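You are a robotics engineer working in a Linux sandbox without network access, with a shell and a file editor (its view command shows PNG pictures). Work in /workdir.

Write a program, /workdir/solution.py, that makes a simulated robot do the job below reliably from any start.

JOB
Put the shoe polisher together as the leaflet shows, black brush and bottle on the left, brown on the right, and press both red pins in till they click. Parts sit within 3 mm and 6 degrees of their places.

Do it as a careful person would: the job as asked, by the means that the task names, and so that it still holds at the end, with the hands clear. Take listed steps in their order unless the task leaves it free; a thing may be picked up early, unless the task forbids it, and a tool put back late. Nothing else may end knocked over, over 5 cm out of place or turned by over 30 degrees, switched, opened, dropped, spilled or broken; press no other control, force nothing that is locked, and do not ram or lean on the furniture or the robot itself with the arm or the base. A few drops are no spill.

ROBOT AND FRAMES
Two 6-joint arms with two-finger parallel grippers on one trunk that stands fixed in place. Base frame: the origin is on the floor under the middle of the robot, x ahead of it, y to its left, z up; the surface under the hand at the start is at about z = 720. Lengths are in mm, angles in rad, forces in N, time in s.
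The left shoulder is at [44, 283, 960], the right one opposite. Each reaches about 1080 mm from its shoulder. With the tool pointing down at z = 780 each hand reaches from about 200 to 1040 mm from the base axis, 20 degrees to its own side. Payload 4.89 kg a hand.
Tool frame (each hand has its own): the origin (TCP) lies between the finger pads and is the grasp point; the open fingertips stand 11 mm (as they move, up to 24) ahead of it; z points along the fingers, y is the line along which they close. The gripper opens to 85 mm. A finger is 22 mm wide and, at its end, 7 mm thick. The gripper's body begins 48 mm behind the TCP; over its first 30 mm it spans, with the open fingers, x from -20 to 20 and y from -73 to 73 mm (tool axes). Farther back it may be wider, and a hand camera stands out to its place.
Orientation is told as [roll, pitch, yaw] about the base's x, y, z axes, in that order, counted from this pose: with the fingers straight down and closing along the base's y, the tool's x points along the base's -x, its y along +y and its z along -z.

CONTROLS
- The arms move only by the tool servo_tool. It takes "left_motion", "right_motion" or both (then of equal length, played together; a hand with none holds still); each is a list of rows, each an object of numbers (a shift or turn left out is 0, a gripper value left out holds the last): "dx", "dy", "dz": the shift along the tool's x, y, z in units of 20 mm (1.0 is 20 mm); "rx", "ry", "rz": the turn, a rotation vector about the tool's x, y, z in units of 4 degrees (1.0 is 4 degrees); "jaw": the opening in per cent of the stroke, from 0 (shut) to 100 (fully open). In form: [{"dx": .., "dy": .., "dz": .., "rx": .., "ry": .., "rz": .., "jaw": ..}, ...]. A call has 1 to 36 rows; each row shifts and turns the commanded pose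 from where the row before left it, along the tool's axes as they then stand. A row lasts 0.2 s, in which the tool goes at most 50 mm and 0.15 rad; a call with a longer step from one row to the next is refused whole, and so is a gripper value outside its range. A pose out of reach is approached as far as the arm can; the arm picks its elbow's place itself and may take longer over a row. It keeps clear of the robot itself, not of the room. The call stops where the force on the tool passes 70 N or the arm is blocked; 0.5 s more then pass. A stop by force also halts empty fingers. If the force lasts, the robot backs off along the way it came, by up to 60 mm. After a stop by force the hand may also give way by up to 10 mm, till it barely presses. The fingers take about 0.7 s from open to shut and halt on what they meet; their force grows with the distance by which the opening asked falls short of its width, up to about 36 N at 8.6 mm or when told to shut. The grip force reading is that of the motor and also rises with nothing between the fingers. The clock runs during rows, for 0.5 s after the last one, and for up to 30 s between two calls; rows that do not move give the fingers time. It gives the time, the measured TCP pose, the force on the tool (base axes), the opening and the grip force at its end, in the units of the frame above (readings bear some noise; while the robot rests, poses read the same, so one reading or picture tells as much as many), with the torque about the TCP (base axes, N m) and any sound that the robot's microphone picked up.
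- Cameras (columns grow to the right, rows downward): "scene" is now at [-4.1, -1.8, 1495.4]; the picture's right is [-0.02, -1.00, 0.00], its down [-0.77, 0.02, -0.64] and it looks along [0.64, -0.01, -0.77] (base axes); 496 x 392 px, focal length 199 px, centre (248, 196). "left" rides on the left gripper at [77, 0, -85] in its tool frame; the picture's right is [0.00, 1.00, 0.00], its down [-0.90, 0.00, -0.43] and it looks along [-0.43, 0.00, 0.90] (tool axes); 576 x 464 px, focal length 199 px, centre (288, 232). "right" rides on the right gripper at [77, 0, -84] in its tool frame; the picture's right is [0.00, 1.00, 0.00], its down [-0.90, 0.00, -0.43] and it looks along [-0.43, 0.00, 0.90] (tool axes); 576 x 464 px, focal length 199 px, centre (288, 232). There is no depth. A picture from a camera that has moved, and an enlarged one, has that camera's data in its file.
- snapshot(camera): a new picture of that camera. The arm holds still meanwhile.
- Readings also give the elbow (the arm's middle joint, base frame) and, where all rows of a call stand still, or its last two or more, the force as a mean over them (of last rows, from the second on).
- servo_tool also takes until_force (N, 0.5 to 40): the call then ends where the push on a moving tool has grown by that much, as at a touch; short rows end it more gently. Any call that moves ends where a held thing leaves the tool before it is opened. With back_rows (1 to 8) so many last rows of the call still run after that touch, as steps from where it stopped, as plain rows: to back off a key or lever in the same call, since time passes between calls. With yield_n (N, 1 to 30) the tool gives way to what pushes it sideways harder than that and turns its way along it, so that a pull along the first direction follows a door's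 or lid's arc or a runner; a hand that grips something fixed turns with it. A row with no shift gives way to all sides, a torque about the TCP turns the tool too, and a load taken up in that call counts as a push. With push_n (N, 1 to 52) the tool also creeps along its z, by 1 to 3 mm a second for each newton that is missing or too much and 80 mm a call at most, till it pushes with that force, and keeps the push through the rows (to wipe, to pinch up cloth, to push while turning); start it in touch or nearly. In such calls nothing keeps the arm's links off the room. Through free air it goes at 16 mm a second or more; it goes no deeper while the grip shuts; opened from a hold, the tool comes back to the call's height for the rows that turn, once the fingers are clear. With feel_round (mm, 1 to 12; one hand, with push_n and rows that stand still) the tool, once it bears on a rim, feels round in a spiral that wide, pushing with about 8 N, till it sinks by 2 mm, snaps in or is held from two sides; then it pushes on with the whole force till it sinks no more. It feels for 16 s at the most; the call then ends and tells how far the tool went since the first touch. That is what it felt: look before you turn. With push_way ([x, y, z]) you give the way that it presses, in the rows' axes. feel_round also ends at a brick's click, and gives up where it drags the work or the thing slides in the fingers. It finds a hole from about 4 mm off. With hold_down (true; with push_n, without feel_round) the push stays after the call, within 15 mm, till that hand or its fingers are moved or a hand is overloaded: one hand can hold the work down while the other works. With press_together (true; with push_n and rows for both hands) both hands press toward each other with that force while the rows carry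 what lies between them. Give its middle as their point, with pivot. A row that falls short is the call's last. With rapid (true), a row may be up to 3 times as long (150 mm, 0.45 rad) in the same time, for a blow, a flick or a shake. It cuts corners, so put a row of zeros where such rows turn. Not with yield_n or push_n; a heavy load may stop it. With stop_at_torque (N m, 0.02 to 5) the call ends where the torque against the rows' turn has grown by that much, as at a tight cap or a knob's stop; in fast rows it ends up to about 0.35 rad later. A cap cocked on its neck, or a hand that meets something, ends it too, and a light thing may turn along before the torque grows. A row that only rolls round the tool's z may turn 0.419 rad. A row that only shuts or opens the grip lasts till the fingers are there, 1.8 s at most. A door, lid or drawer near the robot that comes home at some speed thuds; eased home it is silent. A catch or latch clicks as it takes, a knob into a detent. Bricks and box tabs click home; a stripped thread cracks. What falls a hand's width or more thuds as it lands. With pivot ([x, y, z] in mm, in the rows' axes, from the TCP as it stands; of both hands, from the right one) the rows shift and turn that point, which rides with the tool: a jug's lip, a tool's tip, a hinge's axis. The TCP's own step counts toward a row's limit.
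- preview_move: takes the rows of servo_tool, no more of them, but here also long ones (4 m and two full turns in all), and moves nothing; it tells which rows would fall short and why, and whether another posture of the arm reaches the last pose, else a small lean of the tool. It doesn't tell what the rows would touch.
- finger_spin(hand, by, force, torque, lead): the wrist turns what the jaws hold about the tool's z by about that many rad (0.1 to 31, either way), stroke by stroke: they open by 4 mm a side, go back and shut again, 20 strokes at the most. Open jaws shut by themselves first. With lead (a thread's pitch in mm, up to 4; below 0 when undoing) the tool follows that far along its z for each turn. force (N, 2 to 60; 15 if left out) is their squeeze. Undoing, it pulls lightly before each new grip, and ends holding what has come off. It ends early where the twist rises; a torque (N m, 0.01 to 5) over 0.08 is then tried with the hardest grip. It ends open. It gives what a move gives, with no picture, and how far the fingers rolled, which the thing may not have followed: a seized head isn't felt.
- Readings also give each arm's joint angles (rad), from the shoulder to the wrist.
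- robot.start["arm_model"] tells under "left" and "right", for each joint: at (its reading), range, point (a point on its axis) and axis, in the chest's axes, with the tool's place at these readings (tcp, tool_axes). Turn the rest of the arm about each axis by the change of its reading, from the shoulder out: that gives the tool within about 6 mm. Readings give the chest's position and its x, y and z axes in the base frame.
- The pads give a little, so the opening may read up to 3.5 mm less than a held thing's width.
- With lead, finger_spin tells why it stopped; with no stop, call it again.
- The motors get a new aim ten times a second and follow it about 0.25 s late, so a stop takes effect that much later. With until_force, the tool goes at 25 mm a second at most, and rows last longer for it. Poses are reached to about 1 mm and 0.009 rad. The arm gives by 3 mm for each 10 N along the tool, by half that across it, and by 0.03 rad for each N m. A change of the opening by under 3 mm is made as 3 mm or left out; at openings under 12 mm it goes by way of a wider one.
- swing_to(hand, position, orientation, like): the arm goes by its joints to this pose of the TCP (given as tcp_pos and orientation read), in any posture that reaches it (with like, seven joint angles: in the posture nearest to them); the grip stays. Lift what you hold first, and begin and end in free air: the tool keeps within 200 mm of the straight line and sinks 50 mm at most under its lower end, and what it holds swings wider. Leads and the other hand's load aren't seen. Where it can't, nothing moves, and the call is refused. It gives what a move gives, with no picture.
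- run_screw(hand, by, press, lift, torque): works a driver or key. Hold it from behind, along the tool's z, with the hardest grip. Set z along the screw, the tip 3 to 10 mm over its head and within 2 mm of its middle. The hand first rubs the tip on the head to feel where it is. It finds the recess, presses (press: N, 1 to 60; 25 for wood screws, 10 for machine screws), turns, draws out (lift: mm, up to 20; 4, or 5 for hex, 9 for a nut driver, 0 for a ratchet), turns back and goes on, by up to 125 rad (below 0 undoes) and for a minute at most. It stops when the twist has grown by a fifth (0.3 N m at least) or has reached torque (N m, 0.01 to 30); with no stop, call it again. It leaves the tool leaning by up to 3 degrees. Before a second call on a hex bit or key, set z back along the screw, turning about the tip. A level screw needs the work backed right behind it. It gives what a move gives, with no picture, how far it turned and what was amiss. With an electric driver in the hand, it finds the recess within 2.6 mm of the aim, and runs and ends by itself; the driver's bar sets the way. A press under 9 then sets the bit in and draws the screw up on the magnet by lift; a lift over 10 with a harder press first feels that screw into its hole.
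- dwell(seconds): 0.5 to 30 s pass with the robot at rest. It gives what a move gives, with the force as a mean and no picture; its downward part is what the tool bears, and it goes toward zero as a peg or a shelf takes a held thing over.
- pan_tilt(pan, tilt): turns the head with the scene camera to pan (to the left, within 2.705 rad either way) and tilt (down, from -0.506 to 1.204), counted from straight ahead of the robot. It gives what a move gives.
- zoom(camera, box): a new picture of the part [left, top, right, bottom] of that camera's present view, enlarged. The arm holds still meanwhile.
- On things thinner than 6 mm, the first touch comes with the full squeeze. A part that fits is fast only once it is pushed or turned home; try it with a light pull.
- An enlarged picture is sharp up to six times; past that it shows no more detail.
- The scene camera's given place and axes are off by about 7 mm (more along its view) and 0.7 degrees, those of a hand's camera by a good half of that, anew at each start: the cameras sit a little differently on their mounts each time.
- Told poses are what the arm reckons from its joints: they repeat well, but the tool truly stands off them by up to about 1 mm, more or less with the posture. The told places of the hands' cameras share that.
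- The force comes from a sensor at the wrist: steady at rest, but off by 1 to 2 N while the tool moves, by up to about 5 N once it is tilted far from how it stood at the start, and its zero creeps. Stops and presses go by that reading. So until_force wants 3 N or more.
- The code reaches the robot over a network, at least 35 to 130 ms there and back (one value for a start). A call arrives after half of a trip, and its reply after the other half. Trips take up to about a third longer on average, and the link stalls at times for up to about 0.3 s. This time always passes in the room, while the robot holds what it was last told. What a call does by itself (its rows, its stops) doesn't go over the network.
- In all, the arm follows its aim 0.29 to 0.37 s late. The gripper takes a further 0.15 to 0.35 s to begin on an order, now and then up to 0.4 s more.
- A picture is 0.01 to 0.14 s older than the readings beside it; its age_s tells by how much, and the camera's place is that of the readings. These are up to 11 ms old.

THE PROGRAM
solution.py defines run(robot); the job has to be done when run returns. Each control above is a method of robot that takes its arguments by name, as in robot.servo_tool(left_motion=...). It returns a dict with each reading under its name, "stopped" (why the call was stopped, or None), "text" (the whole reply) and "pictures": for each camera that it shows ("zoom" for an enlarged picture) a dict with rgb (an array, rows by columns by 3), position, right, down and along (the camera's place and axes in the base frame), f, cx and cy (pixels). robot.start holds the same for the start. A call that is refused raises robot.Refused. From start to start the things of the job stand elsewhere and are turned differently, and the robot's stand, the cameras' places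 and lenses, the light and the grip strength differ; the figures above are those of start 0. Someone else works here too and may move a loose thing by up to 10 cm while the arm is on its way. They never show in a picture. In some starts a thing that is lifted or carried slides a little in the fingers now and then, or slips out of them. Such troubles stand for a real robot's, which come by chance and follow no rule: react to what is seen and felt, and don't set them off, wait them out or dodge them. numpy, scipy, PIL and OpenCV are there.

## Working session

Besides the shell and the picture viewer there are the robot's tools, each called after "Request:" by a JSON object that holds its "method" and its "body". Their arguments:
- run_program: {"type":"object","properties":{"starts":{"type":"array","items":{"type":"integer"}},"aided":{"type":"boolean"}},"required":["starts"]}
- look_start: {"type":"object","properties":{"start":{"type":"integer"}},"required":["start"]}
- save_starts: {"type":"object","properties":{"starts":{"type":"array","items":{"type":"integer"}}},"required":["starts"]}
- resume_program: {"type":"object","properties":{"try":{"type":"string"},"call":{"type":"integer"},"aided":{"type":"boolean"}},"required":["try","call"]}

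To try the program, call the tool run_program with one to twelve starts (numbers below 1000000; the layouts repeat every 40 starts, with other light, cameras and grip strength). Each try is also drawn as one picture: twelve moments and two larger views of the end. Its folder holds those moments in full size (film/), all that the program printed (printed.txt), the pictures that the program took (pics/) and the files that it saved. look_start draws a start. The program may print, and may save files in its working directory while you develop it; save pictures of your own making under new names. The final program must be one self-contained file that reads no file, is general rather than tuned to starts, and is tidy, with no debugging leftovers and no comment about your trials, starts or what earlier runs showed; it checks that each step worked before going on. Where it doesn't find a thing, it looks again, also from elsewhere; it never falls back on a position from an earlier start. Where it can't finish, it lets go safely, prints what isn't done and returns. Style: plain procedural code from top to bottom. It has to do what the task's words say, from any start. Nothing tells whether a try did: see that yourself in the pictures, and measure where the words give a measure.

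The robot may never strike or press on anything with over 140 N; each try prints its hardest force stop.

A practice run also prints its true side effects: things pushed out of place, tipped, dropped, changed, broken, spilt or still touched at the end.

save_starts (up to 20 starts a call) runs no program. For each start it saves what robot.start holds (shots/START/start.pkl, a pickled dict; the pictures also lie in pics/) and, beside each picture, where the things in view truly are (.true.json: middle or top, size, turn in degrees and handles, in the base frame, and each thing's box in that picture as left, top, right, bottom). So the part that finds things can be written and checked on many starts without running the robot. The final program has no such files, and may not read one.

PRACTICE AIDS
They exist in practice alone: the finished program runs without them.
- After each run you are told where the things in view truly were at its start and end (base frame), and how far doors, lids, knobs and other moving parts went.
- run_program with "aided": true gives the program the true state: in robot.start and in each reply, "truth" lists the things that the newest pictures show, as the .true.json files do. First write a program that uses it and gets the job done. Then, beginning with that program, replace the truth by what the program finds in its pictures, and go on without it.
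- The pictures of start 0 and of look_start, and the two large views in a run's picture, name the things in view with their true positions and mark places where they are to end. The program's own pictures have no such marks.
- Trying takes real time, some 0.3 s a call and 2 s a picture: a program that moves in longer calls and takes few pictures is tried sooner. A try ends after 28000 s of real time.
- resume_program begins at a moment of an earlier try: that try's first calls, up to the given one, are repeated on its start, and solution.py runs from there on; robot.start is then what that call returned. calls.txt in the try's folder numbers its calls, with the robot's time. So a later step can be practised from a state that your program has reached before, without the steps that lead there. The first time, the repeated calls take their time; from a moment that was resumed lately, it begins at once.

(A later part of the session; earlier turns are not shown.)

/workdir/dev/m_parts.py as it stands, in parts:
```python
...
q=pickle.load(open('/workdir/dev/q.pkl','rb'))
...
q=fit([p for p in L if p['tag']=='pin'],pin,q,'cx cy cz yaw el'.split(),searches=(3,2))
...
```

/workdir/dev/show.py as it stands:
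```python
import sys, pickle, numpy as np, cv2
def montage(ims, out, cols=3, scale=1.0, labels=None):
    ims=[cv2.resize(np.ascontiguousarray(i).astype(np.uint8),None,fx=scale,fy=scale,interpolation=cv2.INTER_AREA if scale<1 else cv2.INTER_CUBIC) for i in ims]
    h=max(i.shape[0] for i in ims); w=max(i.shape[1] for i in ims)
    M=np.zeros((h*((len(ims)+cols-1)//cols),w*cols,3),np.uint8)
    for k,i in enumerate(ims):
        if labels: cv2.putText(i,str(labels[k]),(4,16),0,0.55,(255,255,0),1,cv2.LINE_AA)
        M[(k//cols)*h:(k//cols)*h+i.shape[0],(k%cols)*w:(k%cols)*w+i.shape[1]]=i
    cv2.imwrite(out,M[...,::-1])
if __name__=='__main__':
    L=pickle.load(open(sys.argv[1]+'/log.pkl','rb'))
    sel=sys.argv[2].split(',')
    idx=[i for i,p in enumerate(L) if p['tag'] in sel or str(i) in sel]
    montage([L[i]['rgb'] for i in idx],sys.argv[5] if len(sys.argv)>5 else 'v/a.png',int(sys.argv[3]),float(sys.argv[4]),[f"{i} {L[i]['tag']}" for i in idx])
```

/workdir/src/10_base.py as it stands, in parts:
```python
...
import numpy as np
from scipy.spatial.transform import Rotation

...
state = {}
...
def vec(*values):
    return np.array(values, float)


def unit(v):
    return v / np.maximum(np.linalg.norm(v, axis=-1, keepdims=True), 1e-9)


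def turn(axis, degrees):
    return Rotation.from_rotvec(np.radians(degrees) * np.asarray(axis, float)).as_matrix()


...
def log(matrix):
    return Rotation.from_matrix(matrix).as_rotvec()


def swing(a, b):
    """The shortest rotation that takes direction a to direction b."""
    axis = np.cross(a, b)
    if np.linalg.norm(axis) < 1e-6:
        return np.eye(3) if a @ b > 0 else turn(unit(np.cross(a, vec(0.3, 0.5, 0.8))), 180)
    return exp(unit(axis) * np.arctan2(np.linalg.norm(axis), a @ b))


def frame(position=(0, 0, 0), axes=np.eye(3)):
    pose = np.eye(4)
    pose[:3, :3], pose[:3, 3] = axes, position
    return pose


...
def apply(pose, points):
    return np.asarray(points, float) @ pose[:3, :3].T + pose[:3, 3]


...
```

View /workdir/v/a.png

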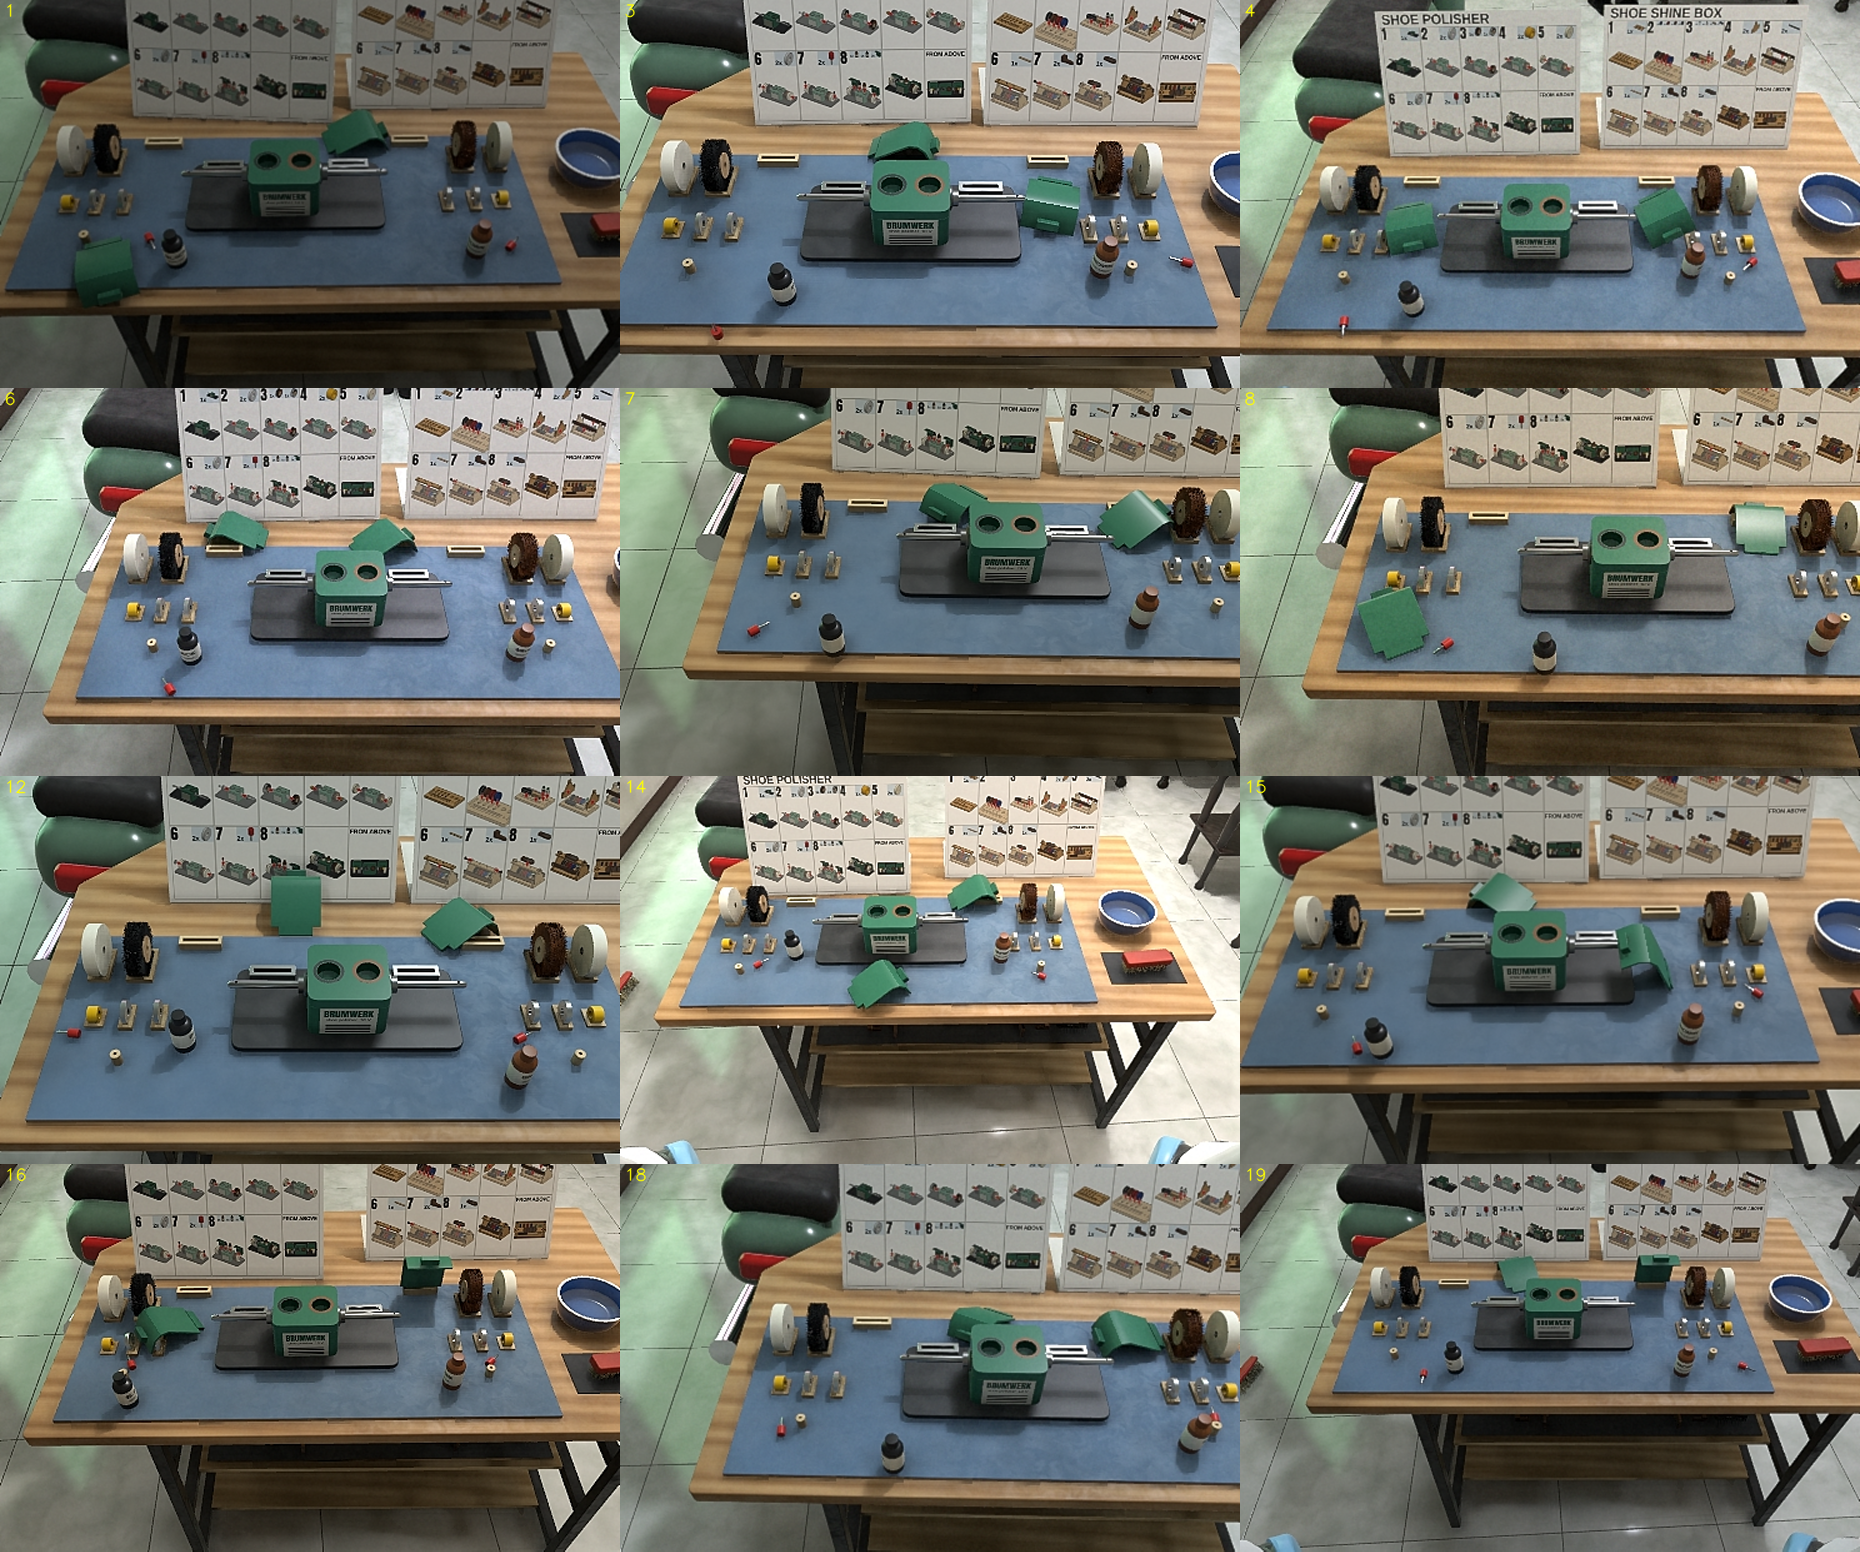

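```bash
cd /workdir && cat dev/m_body2.py dev/m_body.py dev/m_parts.py dev/m_guard.py; python3 -c "
import pickle
print({k:round(v,2) for k,v in pickle.load(open('dev/q.pkl','rb')).items()});print({k:round(v,2) for k,v in pickle.load(open('dev/q2.pkl','rb')).items()})
for r in ('004_start0','005_start0','006_start0','007_start2','008_start2'):
    L=pickle.load(open('runs/'+r+'/log.pkl','rb')); print(r,[(i,p['tag']) for i,p in enumerate(L)])
"
```

```text
from meas import *
q=pickle.load(open('/workdir/dev/q.pkl','rb'))
L=pickle.load(open('/workdir/runs/004_start0/log.pkl','rb'))
views=[p for p in L if p['tag'] in('body','tip','sock')]
def model(q,eye):
    o=np.array([q['x'],q['y'],q['z']]); e=eye-o; C=[]
    for s in (1,-1):
        C.append(circle([0,s*29,96],[0,0,1],q['wr']))
        C.append(circle([0,s*29,96-q['wd']],[0,0,1],q['wr']))
        C+=sil([0,s*65,66],[0,s*q['cy'],66],q['cr'],e,5)
        C.append(circle([0,s*q['cy'],66],[0,1,0],q['cr']))
        C.append(circle([0,s*q['dy'],66],[0,1,0],q['dr']))
        C.append(circle([0,s*q['ty'],66],[0,1,0],q['tr'],16))
        C.append(line([s*q['px'],-140,q['pz']],[s*q['px'],140,q['pz']])); C.append(line([-60,s*q['pyy'],q['pz']],[60,s*q['pyy'],q['pz']]))
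    C=[(P+o,T) for P,T in C]
    def vis(P):
        p=P-o; h=hidden(p,e,[([-54.5,-59.5,0],[54.5,59.5,95.5]),([-4,-174,62],[4,174,70]),([-8,-72,58],[8,72,74])])
        inw=(abs(p[:,2]-96+q['wd'])<0.01)&(abs(p[:,1])<50)
        t=(96-p[:,2])/(e[2]-p[:,2]); x=p+(e-p)*t[:,None]
        return np.where(inw,np.hypot(x[:,0],abs(x[:,1])-29)<q['wr']-1,~h)
    return C,vis
q.update(wr=17.7,wd=24,cy=74,cr=13,dy=63,dr=21,ty=179.5,tr=3,px=80,pyy=166,pz=11)
q=fit(views,model,q,'wr wd cy cr dy dr ty tr px pyy pz'.split(),searches=(5,4,3,2,1.5,1),out='/workdir/v/a.png',cols=7,scale=0.4)
from meas import *
L=pickle.load(open('/workdir/runs/004_start0/log.pkl','rb'))
views=[p for p in L if p['tag'] in('body','tip','sock') and p['f']>250]
def model(q,eye):
    o=np.array([q['x'],q['y'],q['z']]); R=rot(np.radians([q['ax'],q['ay'],q['yaw']])); e=(eye-o)@R; C=[]
    hx,hy=q['hx'],q['hy']
    for s in (1,-1):
        C.append(circle([0,s*q['wy'],96],[0,0,1],q['ro']))
        C.append(line([s*hx,-hy+18,96],[s*hx,hy-18,96])); C.append(line([-hx+18,s*hy,96],[hx-18,s*hy,96]))
        C+=sil([q['sx'],s*82,q['sz']],[q['sx'],s*172,q['sz']],q['sr'],e)
        P,T=circle([q['sx'],s*q['py'],0],[0,0,1],q['pr'],12); P[:,2]=q['sz']+np.sqrt(q['sr']**2-(P[:,0]-q['sx'])**2); C.append((P,T))
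        for a,b in ((q['ka'],q['kb']),(q['ia'],q['ib'])):
            for k in (1,-1):
                C.append(line([q['kx']+k*a,s*q['ky']-b,q['kz']],[q['kx']+k*a,s*q['ky']+b,q['kz']]))
                C.append(line([q['kx']-a,s*q['ky']+k*b,q['kz']],[q['kx']+a,s*q['ky']+k*b,q['kz']],4,0.2))
    C=[(P@R.T+o,T@R.T) for P,T in C]
    return C,lambda P:~hidden((P-o)@R,e,[([-hx+.5,-hy+.5,0],[hx-.5,hy-.5,95.5]),([-3,-179,q['sz']-3],[3,179,q['sz']+3])])
q=dict(x=600,y=-70,z=729,yaw=0,ax=0,ay=0,hx=55,hy=62,wy=28.5,ro=23.5,sx=0,sz=66,sr=6,py=169,pr=2.3,kx=61,ky=119,kz=28,ka=10,kb=37,ia=4,ib=31,ltx=0,lty=0,ltz=0,lrx=0,lry=0,lrz=0)
camk=['ltx','lty','ltz','lrx','lry','lrz']

def m1(q,eye):
    C,v=model(q,eye); return [C[0],C[len(C)//2]],v
if __name__=='__main__':
    import meas
    bv=[v for v in views if v['tag']=='body']
    # outer ring edge only: green on the outside
    for v in bv:
        im=v['rgb'].astype(np.float32); g=((im[...,1]-np.maximum(im[...,0],im[...,2]))/(im.sum(2)+10)>0.02).astype(np.uint8)
        n,lab,st,_=cv2.connectedComponentsWithStats(cv2.morphologyEx(g,cv2.MORPH_OPEN,np.ones((3,3)))); big=(lab==1+st[1:,4].argmax()).astype(np.float32)
        v['sm']=cv2.GaussianBlur(np.dstack([big*10]*3),(0,0),1.0)
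    q=fit(bv,m1,q,['x','y','z','yaw','wy','ro']+camk,searches=(7,6,5,4,3,2,1,0.7))
    for v in bv: del v['sm']
    q=fit(bv,m1,q,['x','y','z','yaw','wy','ro']+camk,searches=(1,0.7))
    q=fit(views,model,q,['hx','hy','sz','sr','py','kx','ky','kz'],searches=(5,4,3,2))
    q=fit(views,model,q,['x','y','z','yaw','wy','ro','hx','hy','sz','sr','py','pr','kx','ky','kz','ka','kb','ia','ib','sx']+camk,searches=(2,1.5,1,1),out='/workdir/v/a.png',cols=6,scale=0.45)
    pickle.dump(q,open('/workdir/dev/q.pkl','wb'))
from meas import *
q=pickle.load(open('/workdir/dev/q.pkl','rb'))
L=pickle.load(open('/workdir/runs/005_start0/log.pkl','rb'))
G=[p for p in L if p['tag']=='guard']
def ring(q,eye,hub=False):
    c=np.array([q['cx'],q['cy'],q['cz']]); ax=np.array([q['ta'],1.,q['tb']]); ax/=np.linalg.norm(ax); C=[]
    for s in (1,-1):
        C.append(circle(c+s*ax*q['h'],ax,q['r'])); C.append(circle(c+s*ax*q['h'],ax,q['hole'],16))
    C+=sil(c-ax*q['h'],c+ax*q['h'],q['r'],eye,5)
    def vis(P):
        d=P-c; a=d@ax; rad=d-a[:,None]*ax; e=eye-P
        return ((np.sign(a)*(e@ax)>0)&(abs(a)>q['h']-0.01)|(((rad*e).sum(1)>-0.01)&(np.linalg.norm(rad,axis=1)>q['r']-0.1)))&(P[:,2]>742)
    return C,vis
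allk='cx cy cz r h hole'.split()
for name,c,r,h,V in [('fl1',(585,220,748.5),18.5,4,'fl'),('fl2',(585,270,748.5),18.5,4,'fl'),('sp',(585,320,742.5),12.5,8,'fl'),('buff',(695,332,771.5),41.5,11,'wheel'),('hub',(695,265,773),22,15,'wheel')]:
    print(name); q.update(cx=c[0],cy=c[1],cz=c[2],r=r,h=h,hole=6.4,ta=0,tb=0)
    fit([p for p in L if p['tag']==V]+(G if name=='hub' else []),ring,q,allk,searches=(2,1.5,1,0.8),out=f'/workdir/v/{name}.png',cols=5,scale=0.5)
def pin(q,eye):
    c=np.array([q['cx'],q['cy'],q['cz']]); a,b=np.radians([q['yaw'],q['el']]); ax=np.array([np.cos(a)*np.cos(b),np.sin(a)*np.cos(b),np.sin(b)])
    C=[circle(c,ax,q['r']),circle(c-ax*q['h'],ax,q['r']),circle(c+ax*q['l'],ax,q['tr'],8)]+sil(c,c-ax*q['h'],q['r'],eye)+sil(c+ax*3,c+ax*15,q['sr'],eye)
    def vis(P):
        d=P-c; a=d@ax; rad=d-a[:,None]*ax; e=eye-P
        return ((rad*e).sum(1)>-0.01)|((abs(a)<.01)&(e@ax>0))|((abs(a+q['h'])<.01)&(e@ax<0))|(a>17)
    return C,vis
q.update(cx=502,cy=382,cz=731.5,yaw=-87,el=14,r=7,h=16,l=20,sr=2,tr=1)
q=fit([p for p in L if p['tag']=='pin'],pin,q,'cx cy cz yaw el'.split(),searches=(3,2))
q=fit([p for p in L if p['tag']=='pin'],pin,q,'cx cy cz yaw el r h l sr tr'.split(),searches=(2,1.5,1,0.8),out='/workdir/v/pin.png',cols=5,scale=0.5)
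def bot(q,eye):
    c=np.array([q['cx'],q['cy'],730.]); Z=np.array([0,0,1.])
    C=[circle(c+Z*q['h'],Z,q['cr']),circle(c,Z,q['r'])]+sil(c+Z*3,c+Z*45,q['r'],eye)+sil(c+Z*66,c+Z*73,q['cr'],eye,5)
    def vis(P):
        d=P-c; d[:,2]=0; return ((d*(eye-P)).sum(1)>-0.01)|(P[:,2]>804)
    return C,vis
q.update(cx=459,cy=200,r=17,cr=10,h=75)
q=fit([p for p in L if p['tag']=='bot'],bot,q,'cx cy r cr h'.split(),searches=(2,1.5,1,0.8),out='/workdir/v/bot.png',cols=5,scale=0.5)
from meas import *
q=pickle.load(open('/workdir/dev/q.pkl','rb'))
L=pickle.load(open('/workdir/runs/004_start0/log.pkl','rb'))+pickle.load(open('/workdir/runs/005_start0/log.pkl','rb'))
def boxes(q):
    mid=np.array([[0,q['z0']],[0,q['z1']],[q['x2'],q['z2']],[q['x3'],q['z3']],[q['x4'],q['z3']]])
    B=[]
    for a,b in zip(mid[:-1],mid[1:]):
        d=b-a; l=np.linalg.norm(d); d/=l; A=np.array([[d[1],0,d[0]],[0,1,0],[-d[0],0,d[1]]])
        B.append((np.array([-q['th'],-q['w'],0]),np.array([q['th'],q['w'],l]),A,np.array([a[0],0,a[1]])))
    B.append((np.array([-q['tt'],-q['tw'],0]),np.array([q['tt'],q['tw'],q['z0']]),np.eye(3),np.zeros(3)))
    B.append((np.array([q['hxx']-q['ht'],-q['hw'],q['z3']]),np.array([q['hxx']+q['ht'],q['hw'],q['hz']]),np.eye(3),np.zeros(3)))
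    return B
def mk(pre):
  def model(q,eye):
    o=np.array([q[pre+'x'],q[pre+'y'],q[pre+'z']]); R=rot(np.radians([0,0,q[pre+'c']]))@rot(np.radians([0,q[pre+'b'],0]))@rot(np.radians([q[pre+'a'],0,0])); e=(eye-o)@R; C=[]
    B=boxes(q)
    for i,(lo,hi,A,c) in enumerate(B):
        for ax in range(3):
            if i<4 and ax==0: continue
            j,k=[a for a in range(3) if a!=ax]
            for s in (0,1):
                for t in (0,1):
                    a=lo.copy(); a[j]=(lo,hi)[s][j]; a[k]=(lo,hi)[t][k]; b=a.copy(); b[ax]=hi[ax]
                    C.append(line(A@a+c,A@b+c,7,0.15))
    C=[(P@R.T+o,T@R.T) for P,T in C]
    return C,lambda P:~hidden((P-o)@R,e,[(lo+.1,hi-.1,A,c) for lo,hi,A,c in B])&((P[:,2]>746)|(pre=='h'))
  return model
q.update(gx=745,gy=173,gz=730,ga=0,gb=-1.2,gc=0,z0=17.5,z1=86.5,x2=-8,z2=99.5,x3=-22,z3=106.3,x4=-51.5,th=1.7,w=44,tt=4,tw=30,hxx=-38,ht=6,hw=18,hz=122)
views=[p for p in L if p['tag']=='guard']
q=fit(views,mk('g'),q,'gx gy gz ga gb gc'.split(),searches=(3,2))
q=fit(views,mk('g'),q,'gx gy ga gb gc z0 z1 x2 z2 x3 z3 x4 th w hxx ht hw hz'.split(),searches=(2,1.5,1.2,1,1),sig=dict(z1=1,z2=1,x3=1,x2=1),out='/workdir/v/a.png',cols=5,scale=0.55)
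views=[p for p in L if p['tag']=='lguard']
c=np.array([703,-315,736.]); R=rot(np.radians([0,0,100]))@rot(np.radians([0,-65,0])); o=c-R@np.array([-24,0,61.])
q.update(hx=o[0],hy=o[1],hz_=0,ha=0,hb=-65,hc=100); print(o)
pickle.dump(q,open('/workdir/dev/q2.pkl','wb'))
{'x': np.float64(600.24), 'y': np.float64(-69.99), 'z': np.float64(730.18), 'yaw': np.float64(-0.0), 'ax': 0, 'ay': 0, 'hx': np.float64(54.92), 'hy': np.float64(59.85), 'wy': np.float64(28.98), 'ro': np.float64(22.93), 'sx': np.float64(0.05), 'sz': np.float64(65.97), 'sr': np.float64(5.94), 'py': np.float64(166.5), 'pr': np.float64(2.38), 'kx': np.float64(62.17), 'ky': np.float64(116.01), 'kz': np.float64(29.77), 'ka': np.float64(10.81), 'kb': np.float64(36.77), 'ia': np.float64(4.46), 'ib': np.float64(30.53), 'ltx': np.float64(-4.23), 'lty': np.float64(2.55), 'ltz': np.float64(-4.1), 'lrx': np.float64(-0.06), 'lry': np.float64(0.41), 'lrz': np.float64(0.25)}
{'x': np.float64(600.24), 'y': np.float64(-69.99), 'z': np.float64(730.18), 'yaw': np.float64(-0.0), 'ax': 0, 'ay': 0, 'hx': np.float64(691.64), 'hy': np.float64(-250.57), 'wy': np.float64(28.98), 'ro': np.float64(22.93), 'sx': np.float64(0.05), 'sz': np.float64(65.97), 'sr': np.float64(5.94), 'py': np.float64(166.5), 'pr': np.float64(2.38), 'kx': np.float64(62.17), 'ky': np.float64(116.01), 'kz': np.float64(29.77), 'ka': np.float64(10.81), 'kb': np.float64(36.77), 'ia': np.float64(4.46), 'ib': np.float64(30.53), 'ltx': np.float64(-4.23), 'lty': np.float64(2.55), 'ltz': np.float64(-4.1), 'lrx': np.float64(-0.06), 'lry': np.float64(0.41), 'lrz': np.float64(0.25), 'gx': np.float64(745.58), 'gy': np.float64(173.3), 'gz': np.float64(730.16), 'ga': np.float64(0.18), 'gb': np.float64(-1.39), 'gc': np.float64(0.01), 'z0': np.float64(17.11), 'z1': np.float64(85.81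), 'x2': np.float64(-7.69), 'z2': np.float64(98.98), 'x3': np.float64(-22.56), 'z3': np.float64(106.23), 'x4': np.float64(-52.47), 'th': np.float64(1.79), 'w': np.float64(43.7), 'tt': 4, 'tw': 30, 'hxx': np.float64(-38.58), 'ht': np.float64(6.67), 'hw': np.float64(17.19), 'hz': np.float64(121.18), 'hz_': 0, 'ha': 0, 'hb': -65, 'hc': 100}
004_start0 [(0, ''), (1, 'leaf'), (2, 'leaf'), (3, 'leaf'), (4, 'leaf'), (5, 'body'), (6, 'body'), (7, 'tip'), (8, 'sock'), (9, 'body'), (10, 'body'), (11, 'tip'), (12, 'sock'), (13, 'body'), (14, 'body'), (15, 'tip'), (16, 'sock'), (17, 'body'), (18, 'body'), (19, 'tip'), (20, 'sock'), (21, 'body'), (22, 'body'), (23, 'tip'), (24, 'sock'), (25, 'body'), (26, 'body'), (27, 'tip'), (28, 'sock'), (29, 'body'), (30, 'body'), (31, 'tip'), (32, 'sock'), (33, 'guard'), (34, 'guard'), (35, 'guard'), (36, 'guard'), (37, 'guard')]
005_start0 [(0, 'leaf'), (1, 'leaf'), (2, 'leaf'), (3, 'leaf'), (4, 'guard'), (5, 'guard'), (6, 'guard'), (7, 'guard'), (8, 'fl'), (9, 'pin'), (10, 'bot'), (11, 'wheel'), (12, 'fl'), (13, 'pin'), (14, 'bot'), (15, 'wheel'), (16, 'fl'), (17, 'pin'), (18, 'bot'), (19, 'wheel'), (20, 'fl'), (21, 'pin'), (22, 'bot'), (23, 'wheel'), (24, 'fl'), (25, 'pin'), (26, 'bot'), (27, 'wheel'), (28, 'lguard'), (29, 'rpin'), (30, 'lguard'), (31, 'rpin'), (32, 'lguard'), (33, 'rpin'), (34, 'lguard'), (35, 'rpin'), (36, 'lguard'), (37, 'rpin')]
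006_start0 [(0, 'grip'), (1, 'arm'), (2, 'own'), (3, 'grip'), (4, 'own'), (5, 'grip'), (6, 'arm'), (7, 'own'), (8, 'grip'), (9, 'own'), (10, 'grip'), (11, 'own'), (12, 'grip'), (13, 'own'), (14, 'grip'), (15, 'own')]
007_start2 [(0, 'grip'), (1, 'held'), (2, 'front'), (3, 'grip'), (4, 'held'), (5, 'front'), (6, 'grip'), (7, 'held'), (8, 'front'), (9, 'grip'), (10, 'held'), (11, 'front'), (12, 'grip'), (13, 'held'), (14, 'front'), (15, 'end')]
008_start2 [(0, 'grip'), (1, 'held'), (2, 'above'), (3, 'in'), (4, 'left'), (5, 'grip'), (6, 'above'), (7, 'grip'), (8, 'above')]
```

```bash
cd /workdir && python3 - <<'E'
import pickle,sys
sys.path.insert(0,'dev')
from show import montage
L=pickle.load(open('runs/005_start0/log.pkl','rb')); M=pickle.load(open('runs/007_start2/log.pkl','rb'))
ims=[L[i]['rgb'] for i in (8,12,11,15,13,17,10,14,28,32)]+[M[i]['rgb'] for i in (1,4,7,10,15)]
montage(ims,'v/a.png',5,0.62)
E
```

```text
(no output)
```

View /workdir/v/a.png

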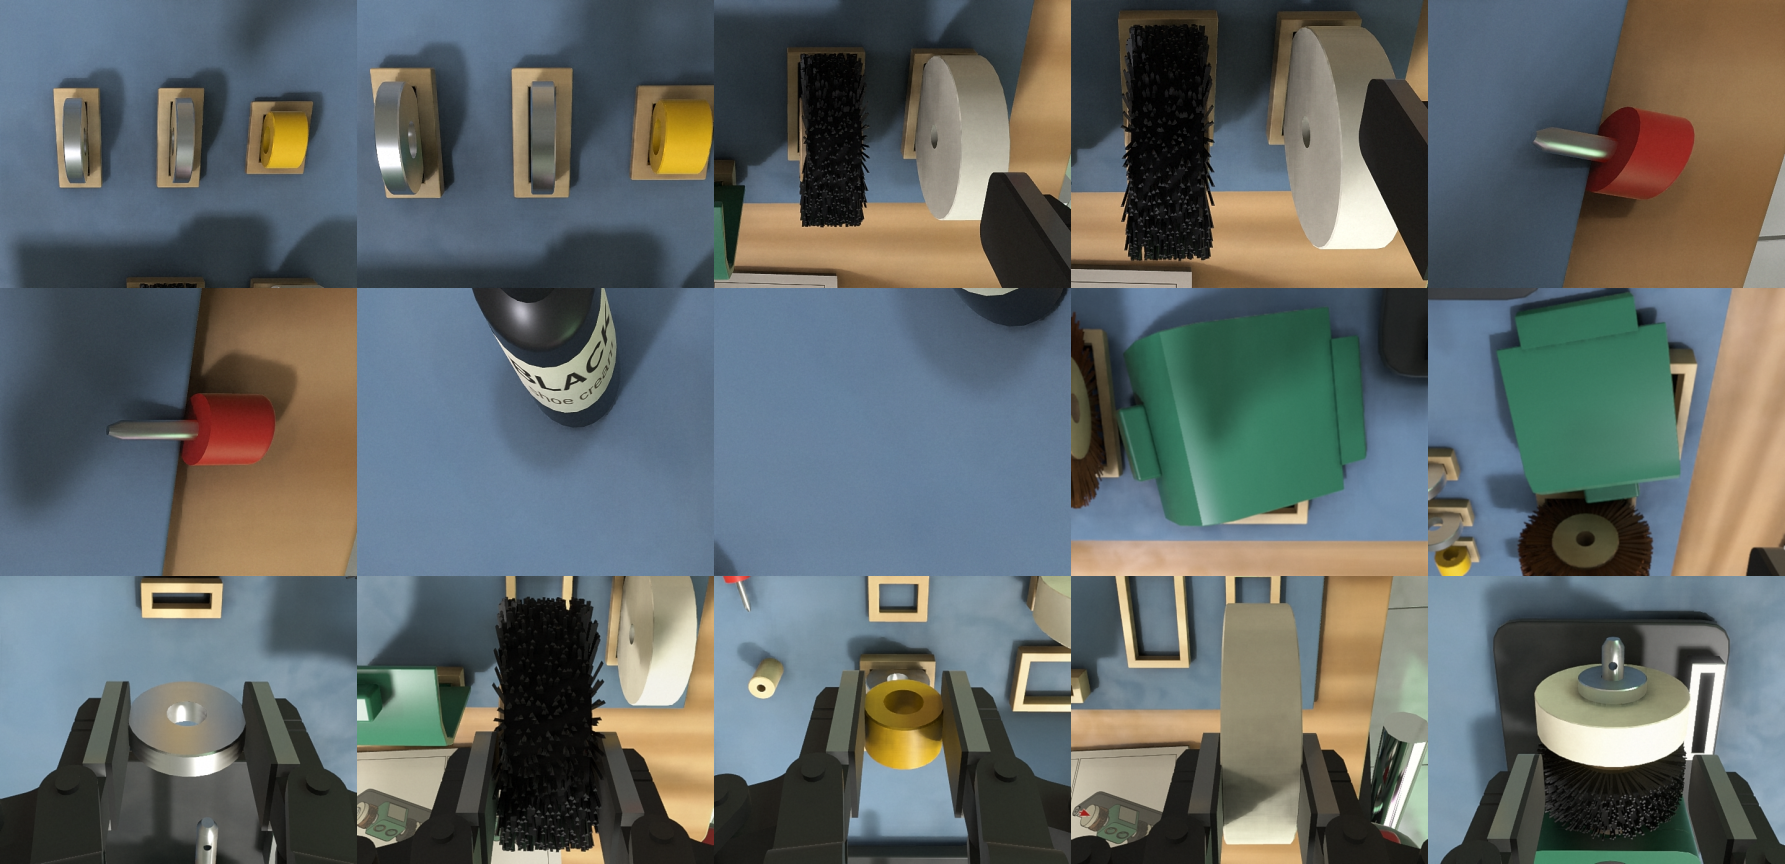

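```bash
cd /workdir
python3 - <<'E'
import pickle,numpy as np
for s in [1,3,4,6,7,8,12,14,15,16,18,19]:
    L=pickle.load(open(f'/workdir/runs/009_start{s}/log.pkl','rb'))
    out=[]
    for i in (0,1,2,4,6,7,9,11,13):
        im=L[i]['rgb'].reshape(-1,3).astype(float); m=(im[:,2]>im[:,0]*1.25+3)&(im[:,2]>im[:,1]*1.08)
        out.append(np.median(im[m],0).astype(int).tolist())
    print(s,round(L[0]['f']*256/496),round(L[2]['f']*436/576),round(L[9]['f']*436/576),str(out).replace(', ',' '))
E
```

```text
1 237 199 199 [[58 73 87] [100 122 143] [72 89 103] [83 101 117] [84 104 120] [84 103 121] [81 98 114] [82 100 117] [86 103 118]]
3 250 199 199 [[98 123 147] [122 148 174] [100 122 145] [96 117 139] [97 120 142] [105 129 153] [93 115 138] [90 111 134] [84 102 122]]
4 213 199 199 [[102 127 150] [105 126 148] [84 101 119] [83 100 118] [88 106 126] [92 111 132] [108 127 150] [107 127 151] [104 122 143]]
6 223 199 199 [[112 137 167] [114 136 160] [93 111 132] [98 117 139] [98 117 139] [105 127 150] [112 135 160] [111 135 160] [108 130 153]]
7 254 199 199 [[93 115 133] [96 114 131] [88 105 122] [80 95 111] [91 108 125] [92 109 127] [120 145 174] [114 137 165] [120 144 171]]
8 253 199 199 [[107 127 140] [106 125 137] [110 130 144] [92 109 120] [96 113 125] [101 119 131] [104 124 135] [102 129 144] [50 70 102]]
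12 255 199 199 [[90 115 137] [102 126 146] [87 107 123] [94 116 134] [87 107 124] [90 112 131] [93 107 122] [92 106 122] [93 106 120]]
14 189 199 670 [[128 153 176] [126 156 179] [90 111 129] [100 124 143] [98 124 145] [92 114 132] [91 110 127] [91 110 127] [108 128 146]]
15 245 199 199 [[89 110 129] [116 138 157] [88 105 119] [90 108 122] [93 112 128] [95 115 131] [93 115 136] [84 105 125] [89 109 128]]
16 224 199 671 [[93 112 127] [103 126 142] [91 111 124] [81 99 112] [87 107 121] [89 109 123] [97 122 141] [88 112 130] [98 122 141]]
18 233 199 199 [[91 115 139] [98 121 146] [74 92 111] [78 97 117] [84 103 124] [79 99 119] [90 111 135] [84 105 127] [96 118 142]]
19 200 199 199 [[86 108 131] [99 122 147] [78 96 116] [82 101 121] [84 105 126] [77 96 116] [90 111 135] [88 109 132] [93 113 136]]
```

```bash
cd /workdir && cat > src/15_shapes.py <<'E'
# ---------------------------------------------------------------- shapes

COLOURS = ('green', 'red', 'yellow', 'black', 'brown', 'white', 'wood', 'metal')
SLAB_ANGLES = np.radians(np.arange(0, 180, 15))
SLABS = np.vstack([np.c_[np.cos(SLAB_ANGLES), np.sin(SLAB_ANGLES), 0 * SLAB_ANGLES], Z])
ALONG_Y = turn(X, -90)


def block(centre, half, colour='black', radius=0.0, axes=np.eye(3)):
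    """A box rounded about its z. One without height is only a line drawn on a face."""
    return {'pose': frame(centre, axes), 'half': vec(*half), 'radius': radius, 'colour': COLOURS.index(colour)}


def rod(low, high, radius, colour='black', base=np.eye(4)):
    return block(apply(base, Z * (low + high) / 2), (radius, radius, abs(high - low) / 2), colour, radius, base[:3, :3])


def outline(piece, spacing):
    """Points round a block's waist with their outward normals and the length that each stands for."""
    radius, core = piece['radius'], piece['half'][:2] - piece['radius']
    rows = []
    for quarter in range(4):
        normal = turn(Z, 90 * quarter)[:2, 0]
        ahead = vec(-normal[1], normal[0])
        length = 2 * abs(core @ ahead)
        count = int(np.ceil(length / spacing - 0.3)) + (length > 1)
        rows += [[*(normal * (abs(core @ normal) + radius) + ahead * length * ((k + 0.5) / count - 0.5)),
                  *normal, length / count] for k in range(count)]
        count = int(np.ceil(1.57 * radius / spacing)) + 2 * (radius > 0)
        for k in range(count):
            spoke = turn(Z, 90 * (quarter + (k + 0.5) / count))[:2, 0]
            rows.append([*(core * (normal + ahead) + radius * spoke), *spoke, 1.57 * radius / count])
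    rows = np.array(rows)
    return np.c_[rows[:, :2], 0 * rows[:, 0]], np.c_[rows[:, 2:4], 0 * rows[:, 0]], rows[:, 4]


def levels(half, spacing):
    count = int(np.ceil(2 * half / spacing))
    return (np.arange(count) + 0.5) * 2 * half / max(count, 1) - half


def block_edges(piece, spacing):
    """Rows of point, tangent and the normals of the two faces that meet there."""
    (points, normals, _), height = outline(piece, spacing), piece['half'][2]
    up = np.tile(Z, (len(points), 1))
    tangents = np.cross(up, normals)
    if height == 0:
        return np.stack([points, tangents, up, up], 1)
    rows = [np.stack([points + sign * height * up, tangents, normals, sign * up], 1) for sign in (1, -1)]
    radius, core = piece['radius'], piece['half'] - piece['radius']
    sweep = 10 if radius else 90
    for angle in np.arange(sweep / 2, 360, sweep):
        spoke, before, after = (turn(Z, angle + part * sweep)[:, 0] for part in (0, -0.5, 0.5))
        rows += [[[core * np.sign(spoke) + radius * spoke + Z * z, Z, before, after]] for z in levels(height, spacing)]
    return np.vstack(rows)


def block_skin(piece, spacing):
    """Surface points, their normals and the area that each stands for."""
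    (points, normals, lengths), half = outline(piece, spacing), piece['half']
    heights = levels(half[2], spacing)
    rows = [np.c_[points + Z * z, normals, lengths * 2 * half[2] / len(heights)] for z in heights]
    face = np.array([[x, y, 0] for x in levels(half[0], spacing) for y in levels(half[1], spacing)])
    area = 4 * half[0] * half[1] / len(face)
    face = face[np.linalg.norm(np.maximum(abs(face[:, :2]) - half[:2] + piece['radius'], 0), axis=1) <= piece['radius']]
    rows += [np.c_[face + sign * half[2] * Z, np.tile([0, 0, sign, area], (len(face), 1))] for sign in (1, -1)]
    return np.vstack(rows)


def solids(blocks, pose=np.eye(4)):
    """Each block as the space between 13 pairs of planes."""
    blocks = [piece for piece in blocks if piece['half'][2] > 0]
    places = np.array([pose @ piece['pose'] for piece in blocks])
    half = np.array([piece['half'] for piece in blocks])
    radius = np.array([[piece['radius']] for piece in blocks])
    return {'centre': places[:, :3, 3], 'normals': SLABS @ places[:, :3, :3].transpose(0, 2, 1),
            'support': (half - radius) @ abs(SLABS).T + radius, 'size': np.linalg.norm(half, axis=1)}


def join(groups):
    return {key: np.concatenate([group[key] for group in groups]) for key in groups[0]}


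def distance(group, points, within=25.0):
    """How far each point is from the nearest solid: below zero inside, and never more than `within`."""
    result = np.full(len(points), within)
    middle = (points.max(0) + points.min(0)) / 2
    apart = np.linalg.norm(np.maximum(abs(group['centre'] - middle) - (points.max(0) - middle), 0), axis=1)
    for k in np.flatnonzero(apart < group['size'] + within):
        across = abs((points - group['centre'][k]) @ group['normals'][k].T) - group['support'][k]
        side, end = across[:, :-1].max(1), across[:, -1]
        result = np.minimum(result, np.where((side > 0) & (end > 0), np.hypot(side, end), np.maximum(side, end)))
    return result


def hidden(group, points, eye, shrink=0.5):
    """Which points lie behind a solid as seen from the eye."""
    start = np.einsum('nkj,pnj->pnk', group['normals'], points[:, None] - group['centre'], optimize=True)
    rate = np.einsum('nkj,pj->pnk', group['normals'], eye - points, optimize=True)
    rate = np.where(abs(rate) < 1e-6, 1e-6, rate)
    middle, half = -start / rate, (group['support'] - shrink) / abs(rate)
    enter, leave = (middle - half).max(2), (middle + half).min(2)
    return ((leave > np.maximum(enter, 0)) & (enter < 1)).any(1)


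def shape(blocks, spacing, **facts):
    """Everything that looking and planning need to know about a thing made of blocks."""
    edges, skin = [], []
    for piece in blocks:
        others = [other for other in blocks if other is not piece and other['half'][2] > 0]
        axes, flat = piece['pose'][:3, :3], piece['half'][2] == 0
        rows = block_edges(piece, spacing) @ axes.T
        rows[:, 0] += piece['pose'][:3, 3]
        edges.append(rows[distance(solids(others), rows[:, 0]) > 1.1] if others and not flat else rows)
        if not flat:
            rows = block_skin(piece, spacing)
            rows = np.c_[apply(piece['pose'], rows[:, :3]), rows[:, 3:6] @ axes.T, rows[:, 6],
                         np.full(len(rows), piece['colour'])]
            skin.append(rows[distance(solids(others), rows[:, :3]) > 0.1] if others else rows)
    edges, skin = np.vstack(edges), np.vstack(skin)
    hull = np.vstack([edges[:, 0], skin[:, :3]])
    centre = (hull.max(0) + hull.min(0)) / 2
    return dict(facts, blocks=blocks, edges=edges, skin=skin, centre=centre,
                hull=hull[ConvexHull(hull).vertices], size=np.linalg.norm(hull - centre, axis=1).max())


def ring_shape(radius, thickness, colour, spacing, marks=(6.3,)):
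    faces = [frame(axes=turn(X, angle)) for angle in (0, 180)]
    lines = [rod(thickness / 2, thickness / 2, mark, base=face) for face in faces for mark in marks]
    return shape([rod(-thickness / 2, thickness / 2, radius, colour)] + lines, spacing,
                 kind='ring', radius=radius, thickness=thickness)


def bottle_shape(colour):
    return shape([rod(-37, -24, 17, colour), rod(-24, 4, 17, 'white'), rod(4, 16, 17, colour),
                  rod(16, 37.5, 10, colour)], 7, kind='bottle')


def guard_shape():
    bends = np.array([[0, 0, 18], [0, 0, 86], [-7.5, 0, 99], [-22, 0, 106], [-52.3, 0, 106]]) - GUARD_MIDDLE
    plates = [block((a + b) / 2, (1.8, 43.8, np.linalg.norm(b - a) / 2), 'green', axes=swing(Z, unit(b - a)))
              for a, b in zip(bends, bends[1:])]
    return shape(plates + [block(vec(0, 0, 9) - GUARD_MIDDLE, (4, 30, 9), 'green'),
                           block(vec(-38.3, 0, 114.6) - GUARD_MIDDLE, (7, 18, 7), 'green')], 10, kind='guard')


def polisher_shape():
    blocks = [block((0, 0, 54), (55, 60, 42), 'green', 16), block((0, 0, 6), (80, 172, 6), 'black', 18)]
    for side in (1, -1):
        shaft = frame(Z * SHAFT_HEIGHT, turn(X, -90 * side))
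        blocks += [rod(60, 63, 20, 'metal', shaft), rod(63, COLLAR, 13, 'metal', shaft),
                   rod(COLLAR, SHAFT_END, 6, 'metal', shaft), block(SOCKET * (1, side, 0) + Z * 21, (10.8, 36.8, 9), 'metal'),
                   block(SOCKET * (1, side, 1), (4.5, 30.5, 0)), rod(0, 0, 2.4, base=frame(PIN_HOLE * (1, side, 1))),
                   rod(0, 0, 17.5, base=frame(WELL * (1, side, 1))), rod(0, 0, 23, base=frame(WELL * (1, side, 1)))]
    return shape(blocks, 11, kind='polisher')


# The polisher's own frame is the frame of the whole job: origin on the mat under its middle, y along the shaft.
SHAFT_HEIGHT, COLLAR, SHAFT_END = 66.0, 74.0, 179.5
PIN_HOLE, WELL, SOCKET = vec(0, 166.5, 71.8), vec(0, 29, 96), vec(62, 116, 30)
GUARD_MIDDLE = vec(-24, 0, 61)
MAT = block((-10, 0, -4.5), (180, 450, 4.5))
TABLE = block((0, 0, -59), (1500, 1500, 50))

SHAPES = {
    'polisher': polisher_shape(),
    'flange': ring_shape(19, 8, 'metal', 5),
    'black brush': ring_shape(44, 30, 'black', 11, (6.3, 22)),
    'brown brush': ring_shape(44, 30, 'brown', 11, (6.3, 22)),
    'spacer': ring_shape(13, 16, 'yellow', 5),
    'buff': ring_shape(43, 22, 'white', 11),
    'pin': shape([rod(-8, 8, 7, 'red'), rod(-28, -8, 1.8, 'metal')], 3, kind='pin'),
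    'black bottle': bottle_shape('black'),
    'brown bottle': bottle_shape('brown'),
    'guard': guard_shape(),
}


E
sed -i 's/^from scipy.spatial.transform import Rotation/from scipy.spatial import ConvexHull\nfrom scipy.spatial.transform import Rotation/' src/10_base.py
cat > /tmp/t.py <<'E'
import time
t=time.time()
exec(open('/workdir/src/10_base.py').read()+open('/workdir/src/15_shapes.py').read())
print(time.time()-t)
for k,s in SHAPES.items(): print(k,len(s['edges']),len(s['skin']),len(s['hull']),s['centre'].round(1),round(s['size'],1))
E
python3 /tmp/t.py; python3 - <<'E'
import pickle,sys
sys.path.insert(0,'/workdir/dev')
from show import montage
L=pickle.load(open('/workdir/runs/008_start2/log.pkl','rb'));M=pickle.load(open('/workdir/runs/009_start6/log.pkl','rb'));N=pickle.load(open('/workdir/runs/005_start0/log.pkl','rb'))
montage([L[i]['rgb'] for i in range(7)]+[M[9]['rgb'],N[0]['rgb'],N[18]['rgb']],'/workdir/v/a.png',5,0.65)
E
```

```text
0.3409137725830078
polisher 1786 1994 164 [ 0.  0. 48.] 190.1
flange 168 168 136 [ 0. -0. -0.] 19.4
black brush 252 212 72 [ 0. -0. -0.] 46.5
brown brush 252 212 72 [ 0. -0. -0.] 46.5
spacer 232 176 120 [0. 0. 0.] 15.3
buff 168 176 72 [ 0. -0.  0.] 44.4
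pin 528 273 132 [  0.  -0. -10.] 19.3
black bottle 500 314 140 [ 0.  -0.   0.2] 40.9
brown bottle 500 314 140 [ 0.  -0.   0.2] 40.9
guard 156 445 50 [-0.1  0.  -0.2] 72.7
```

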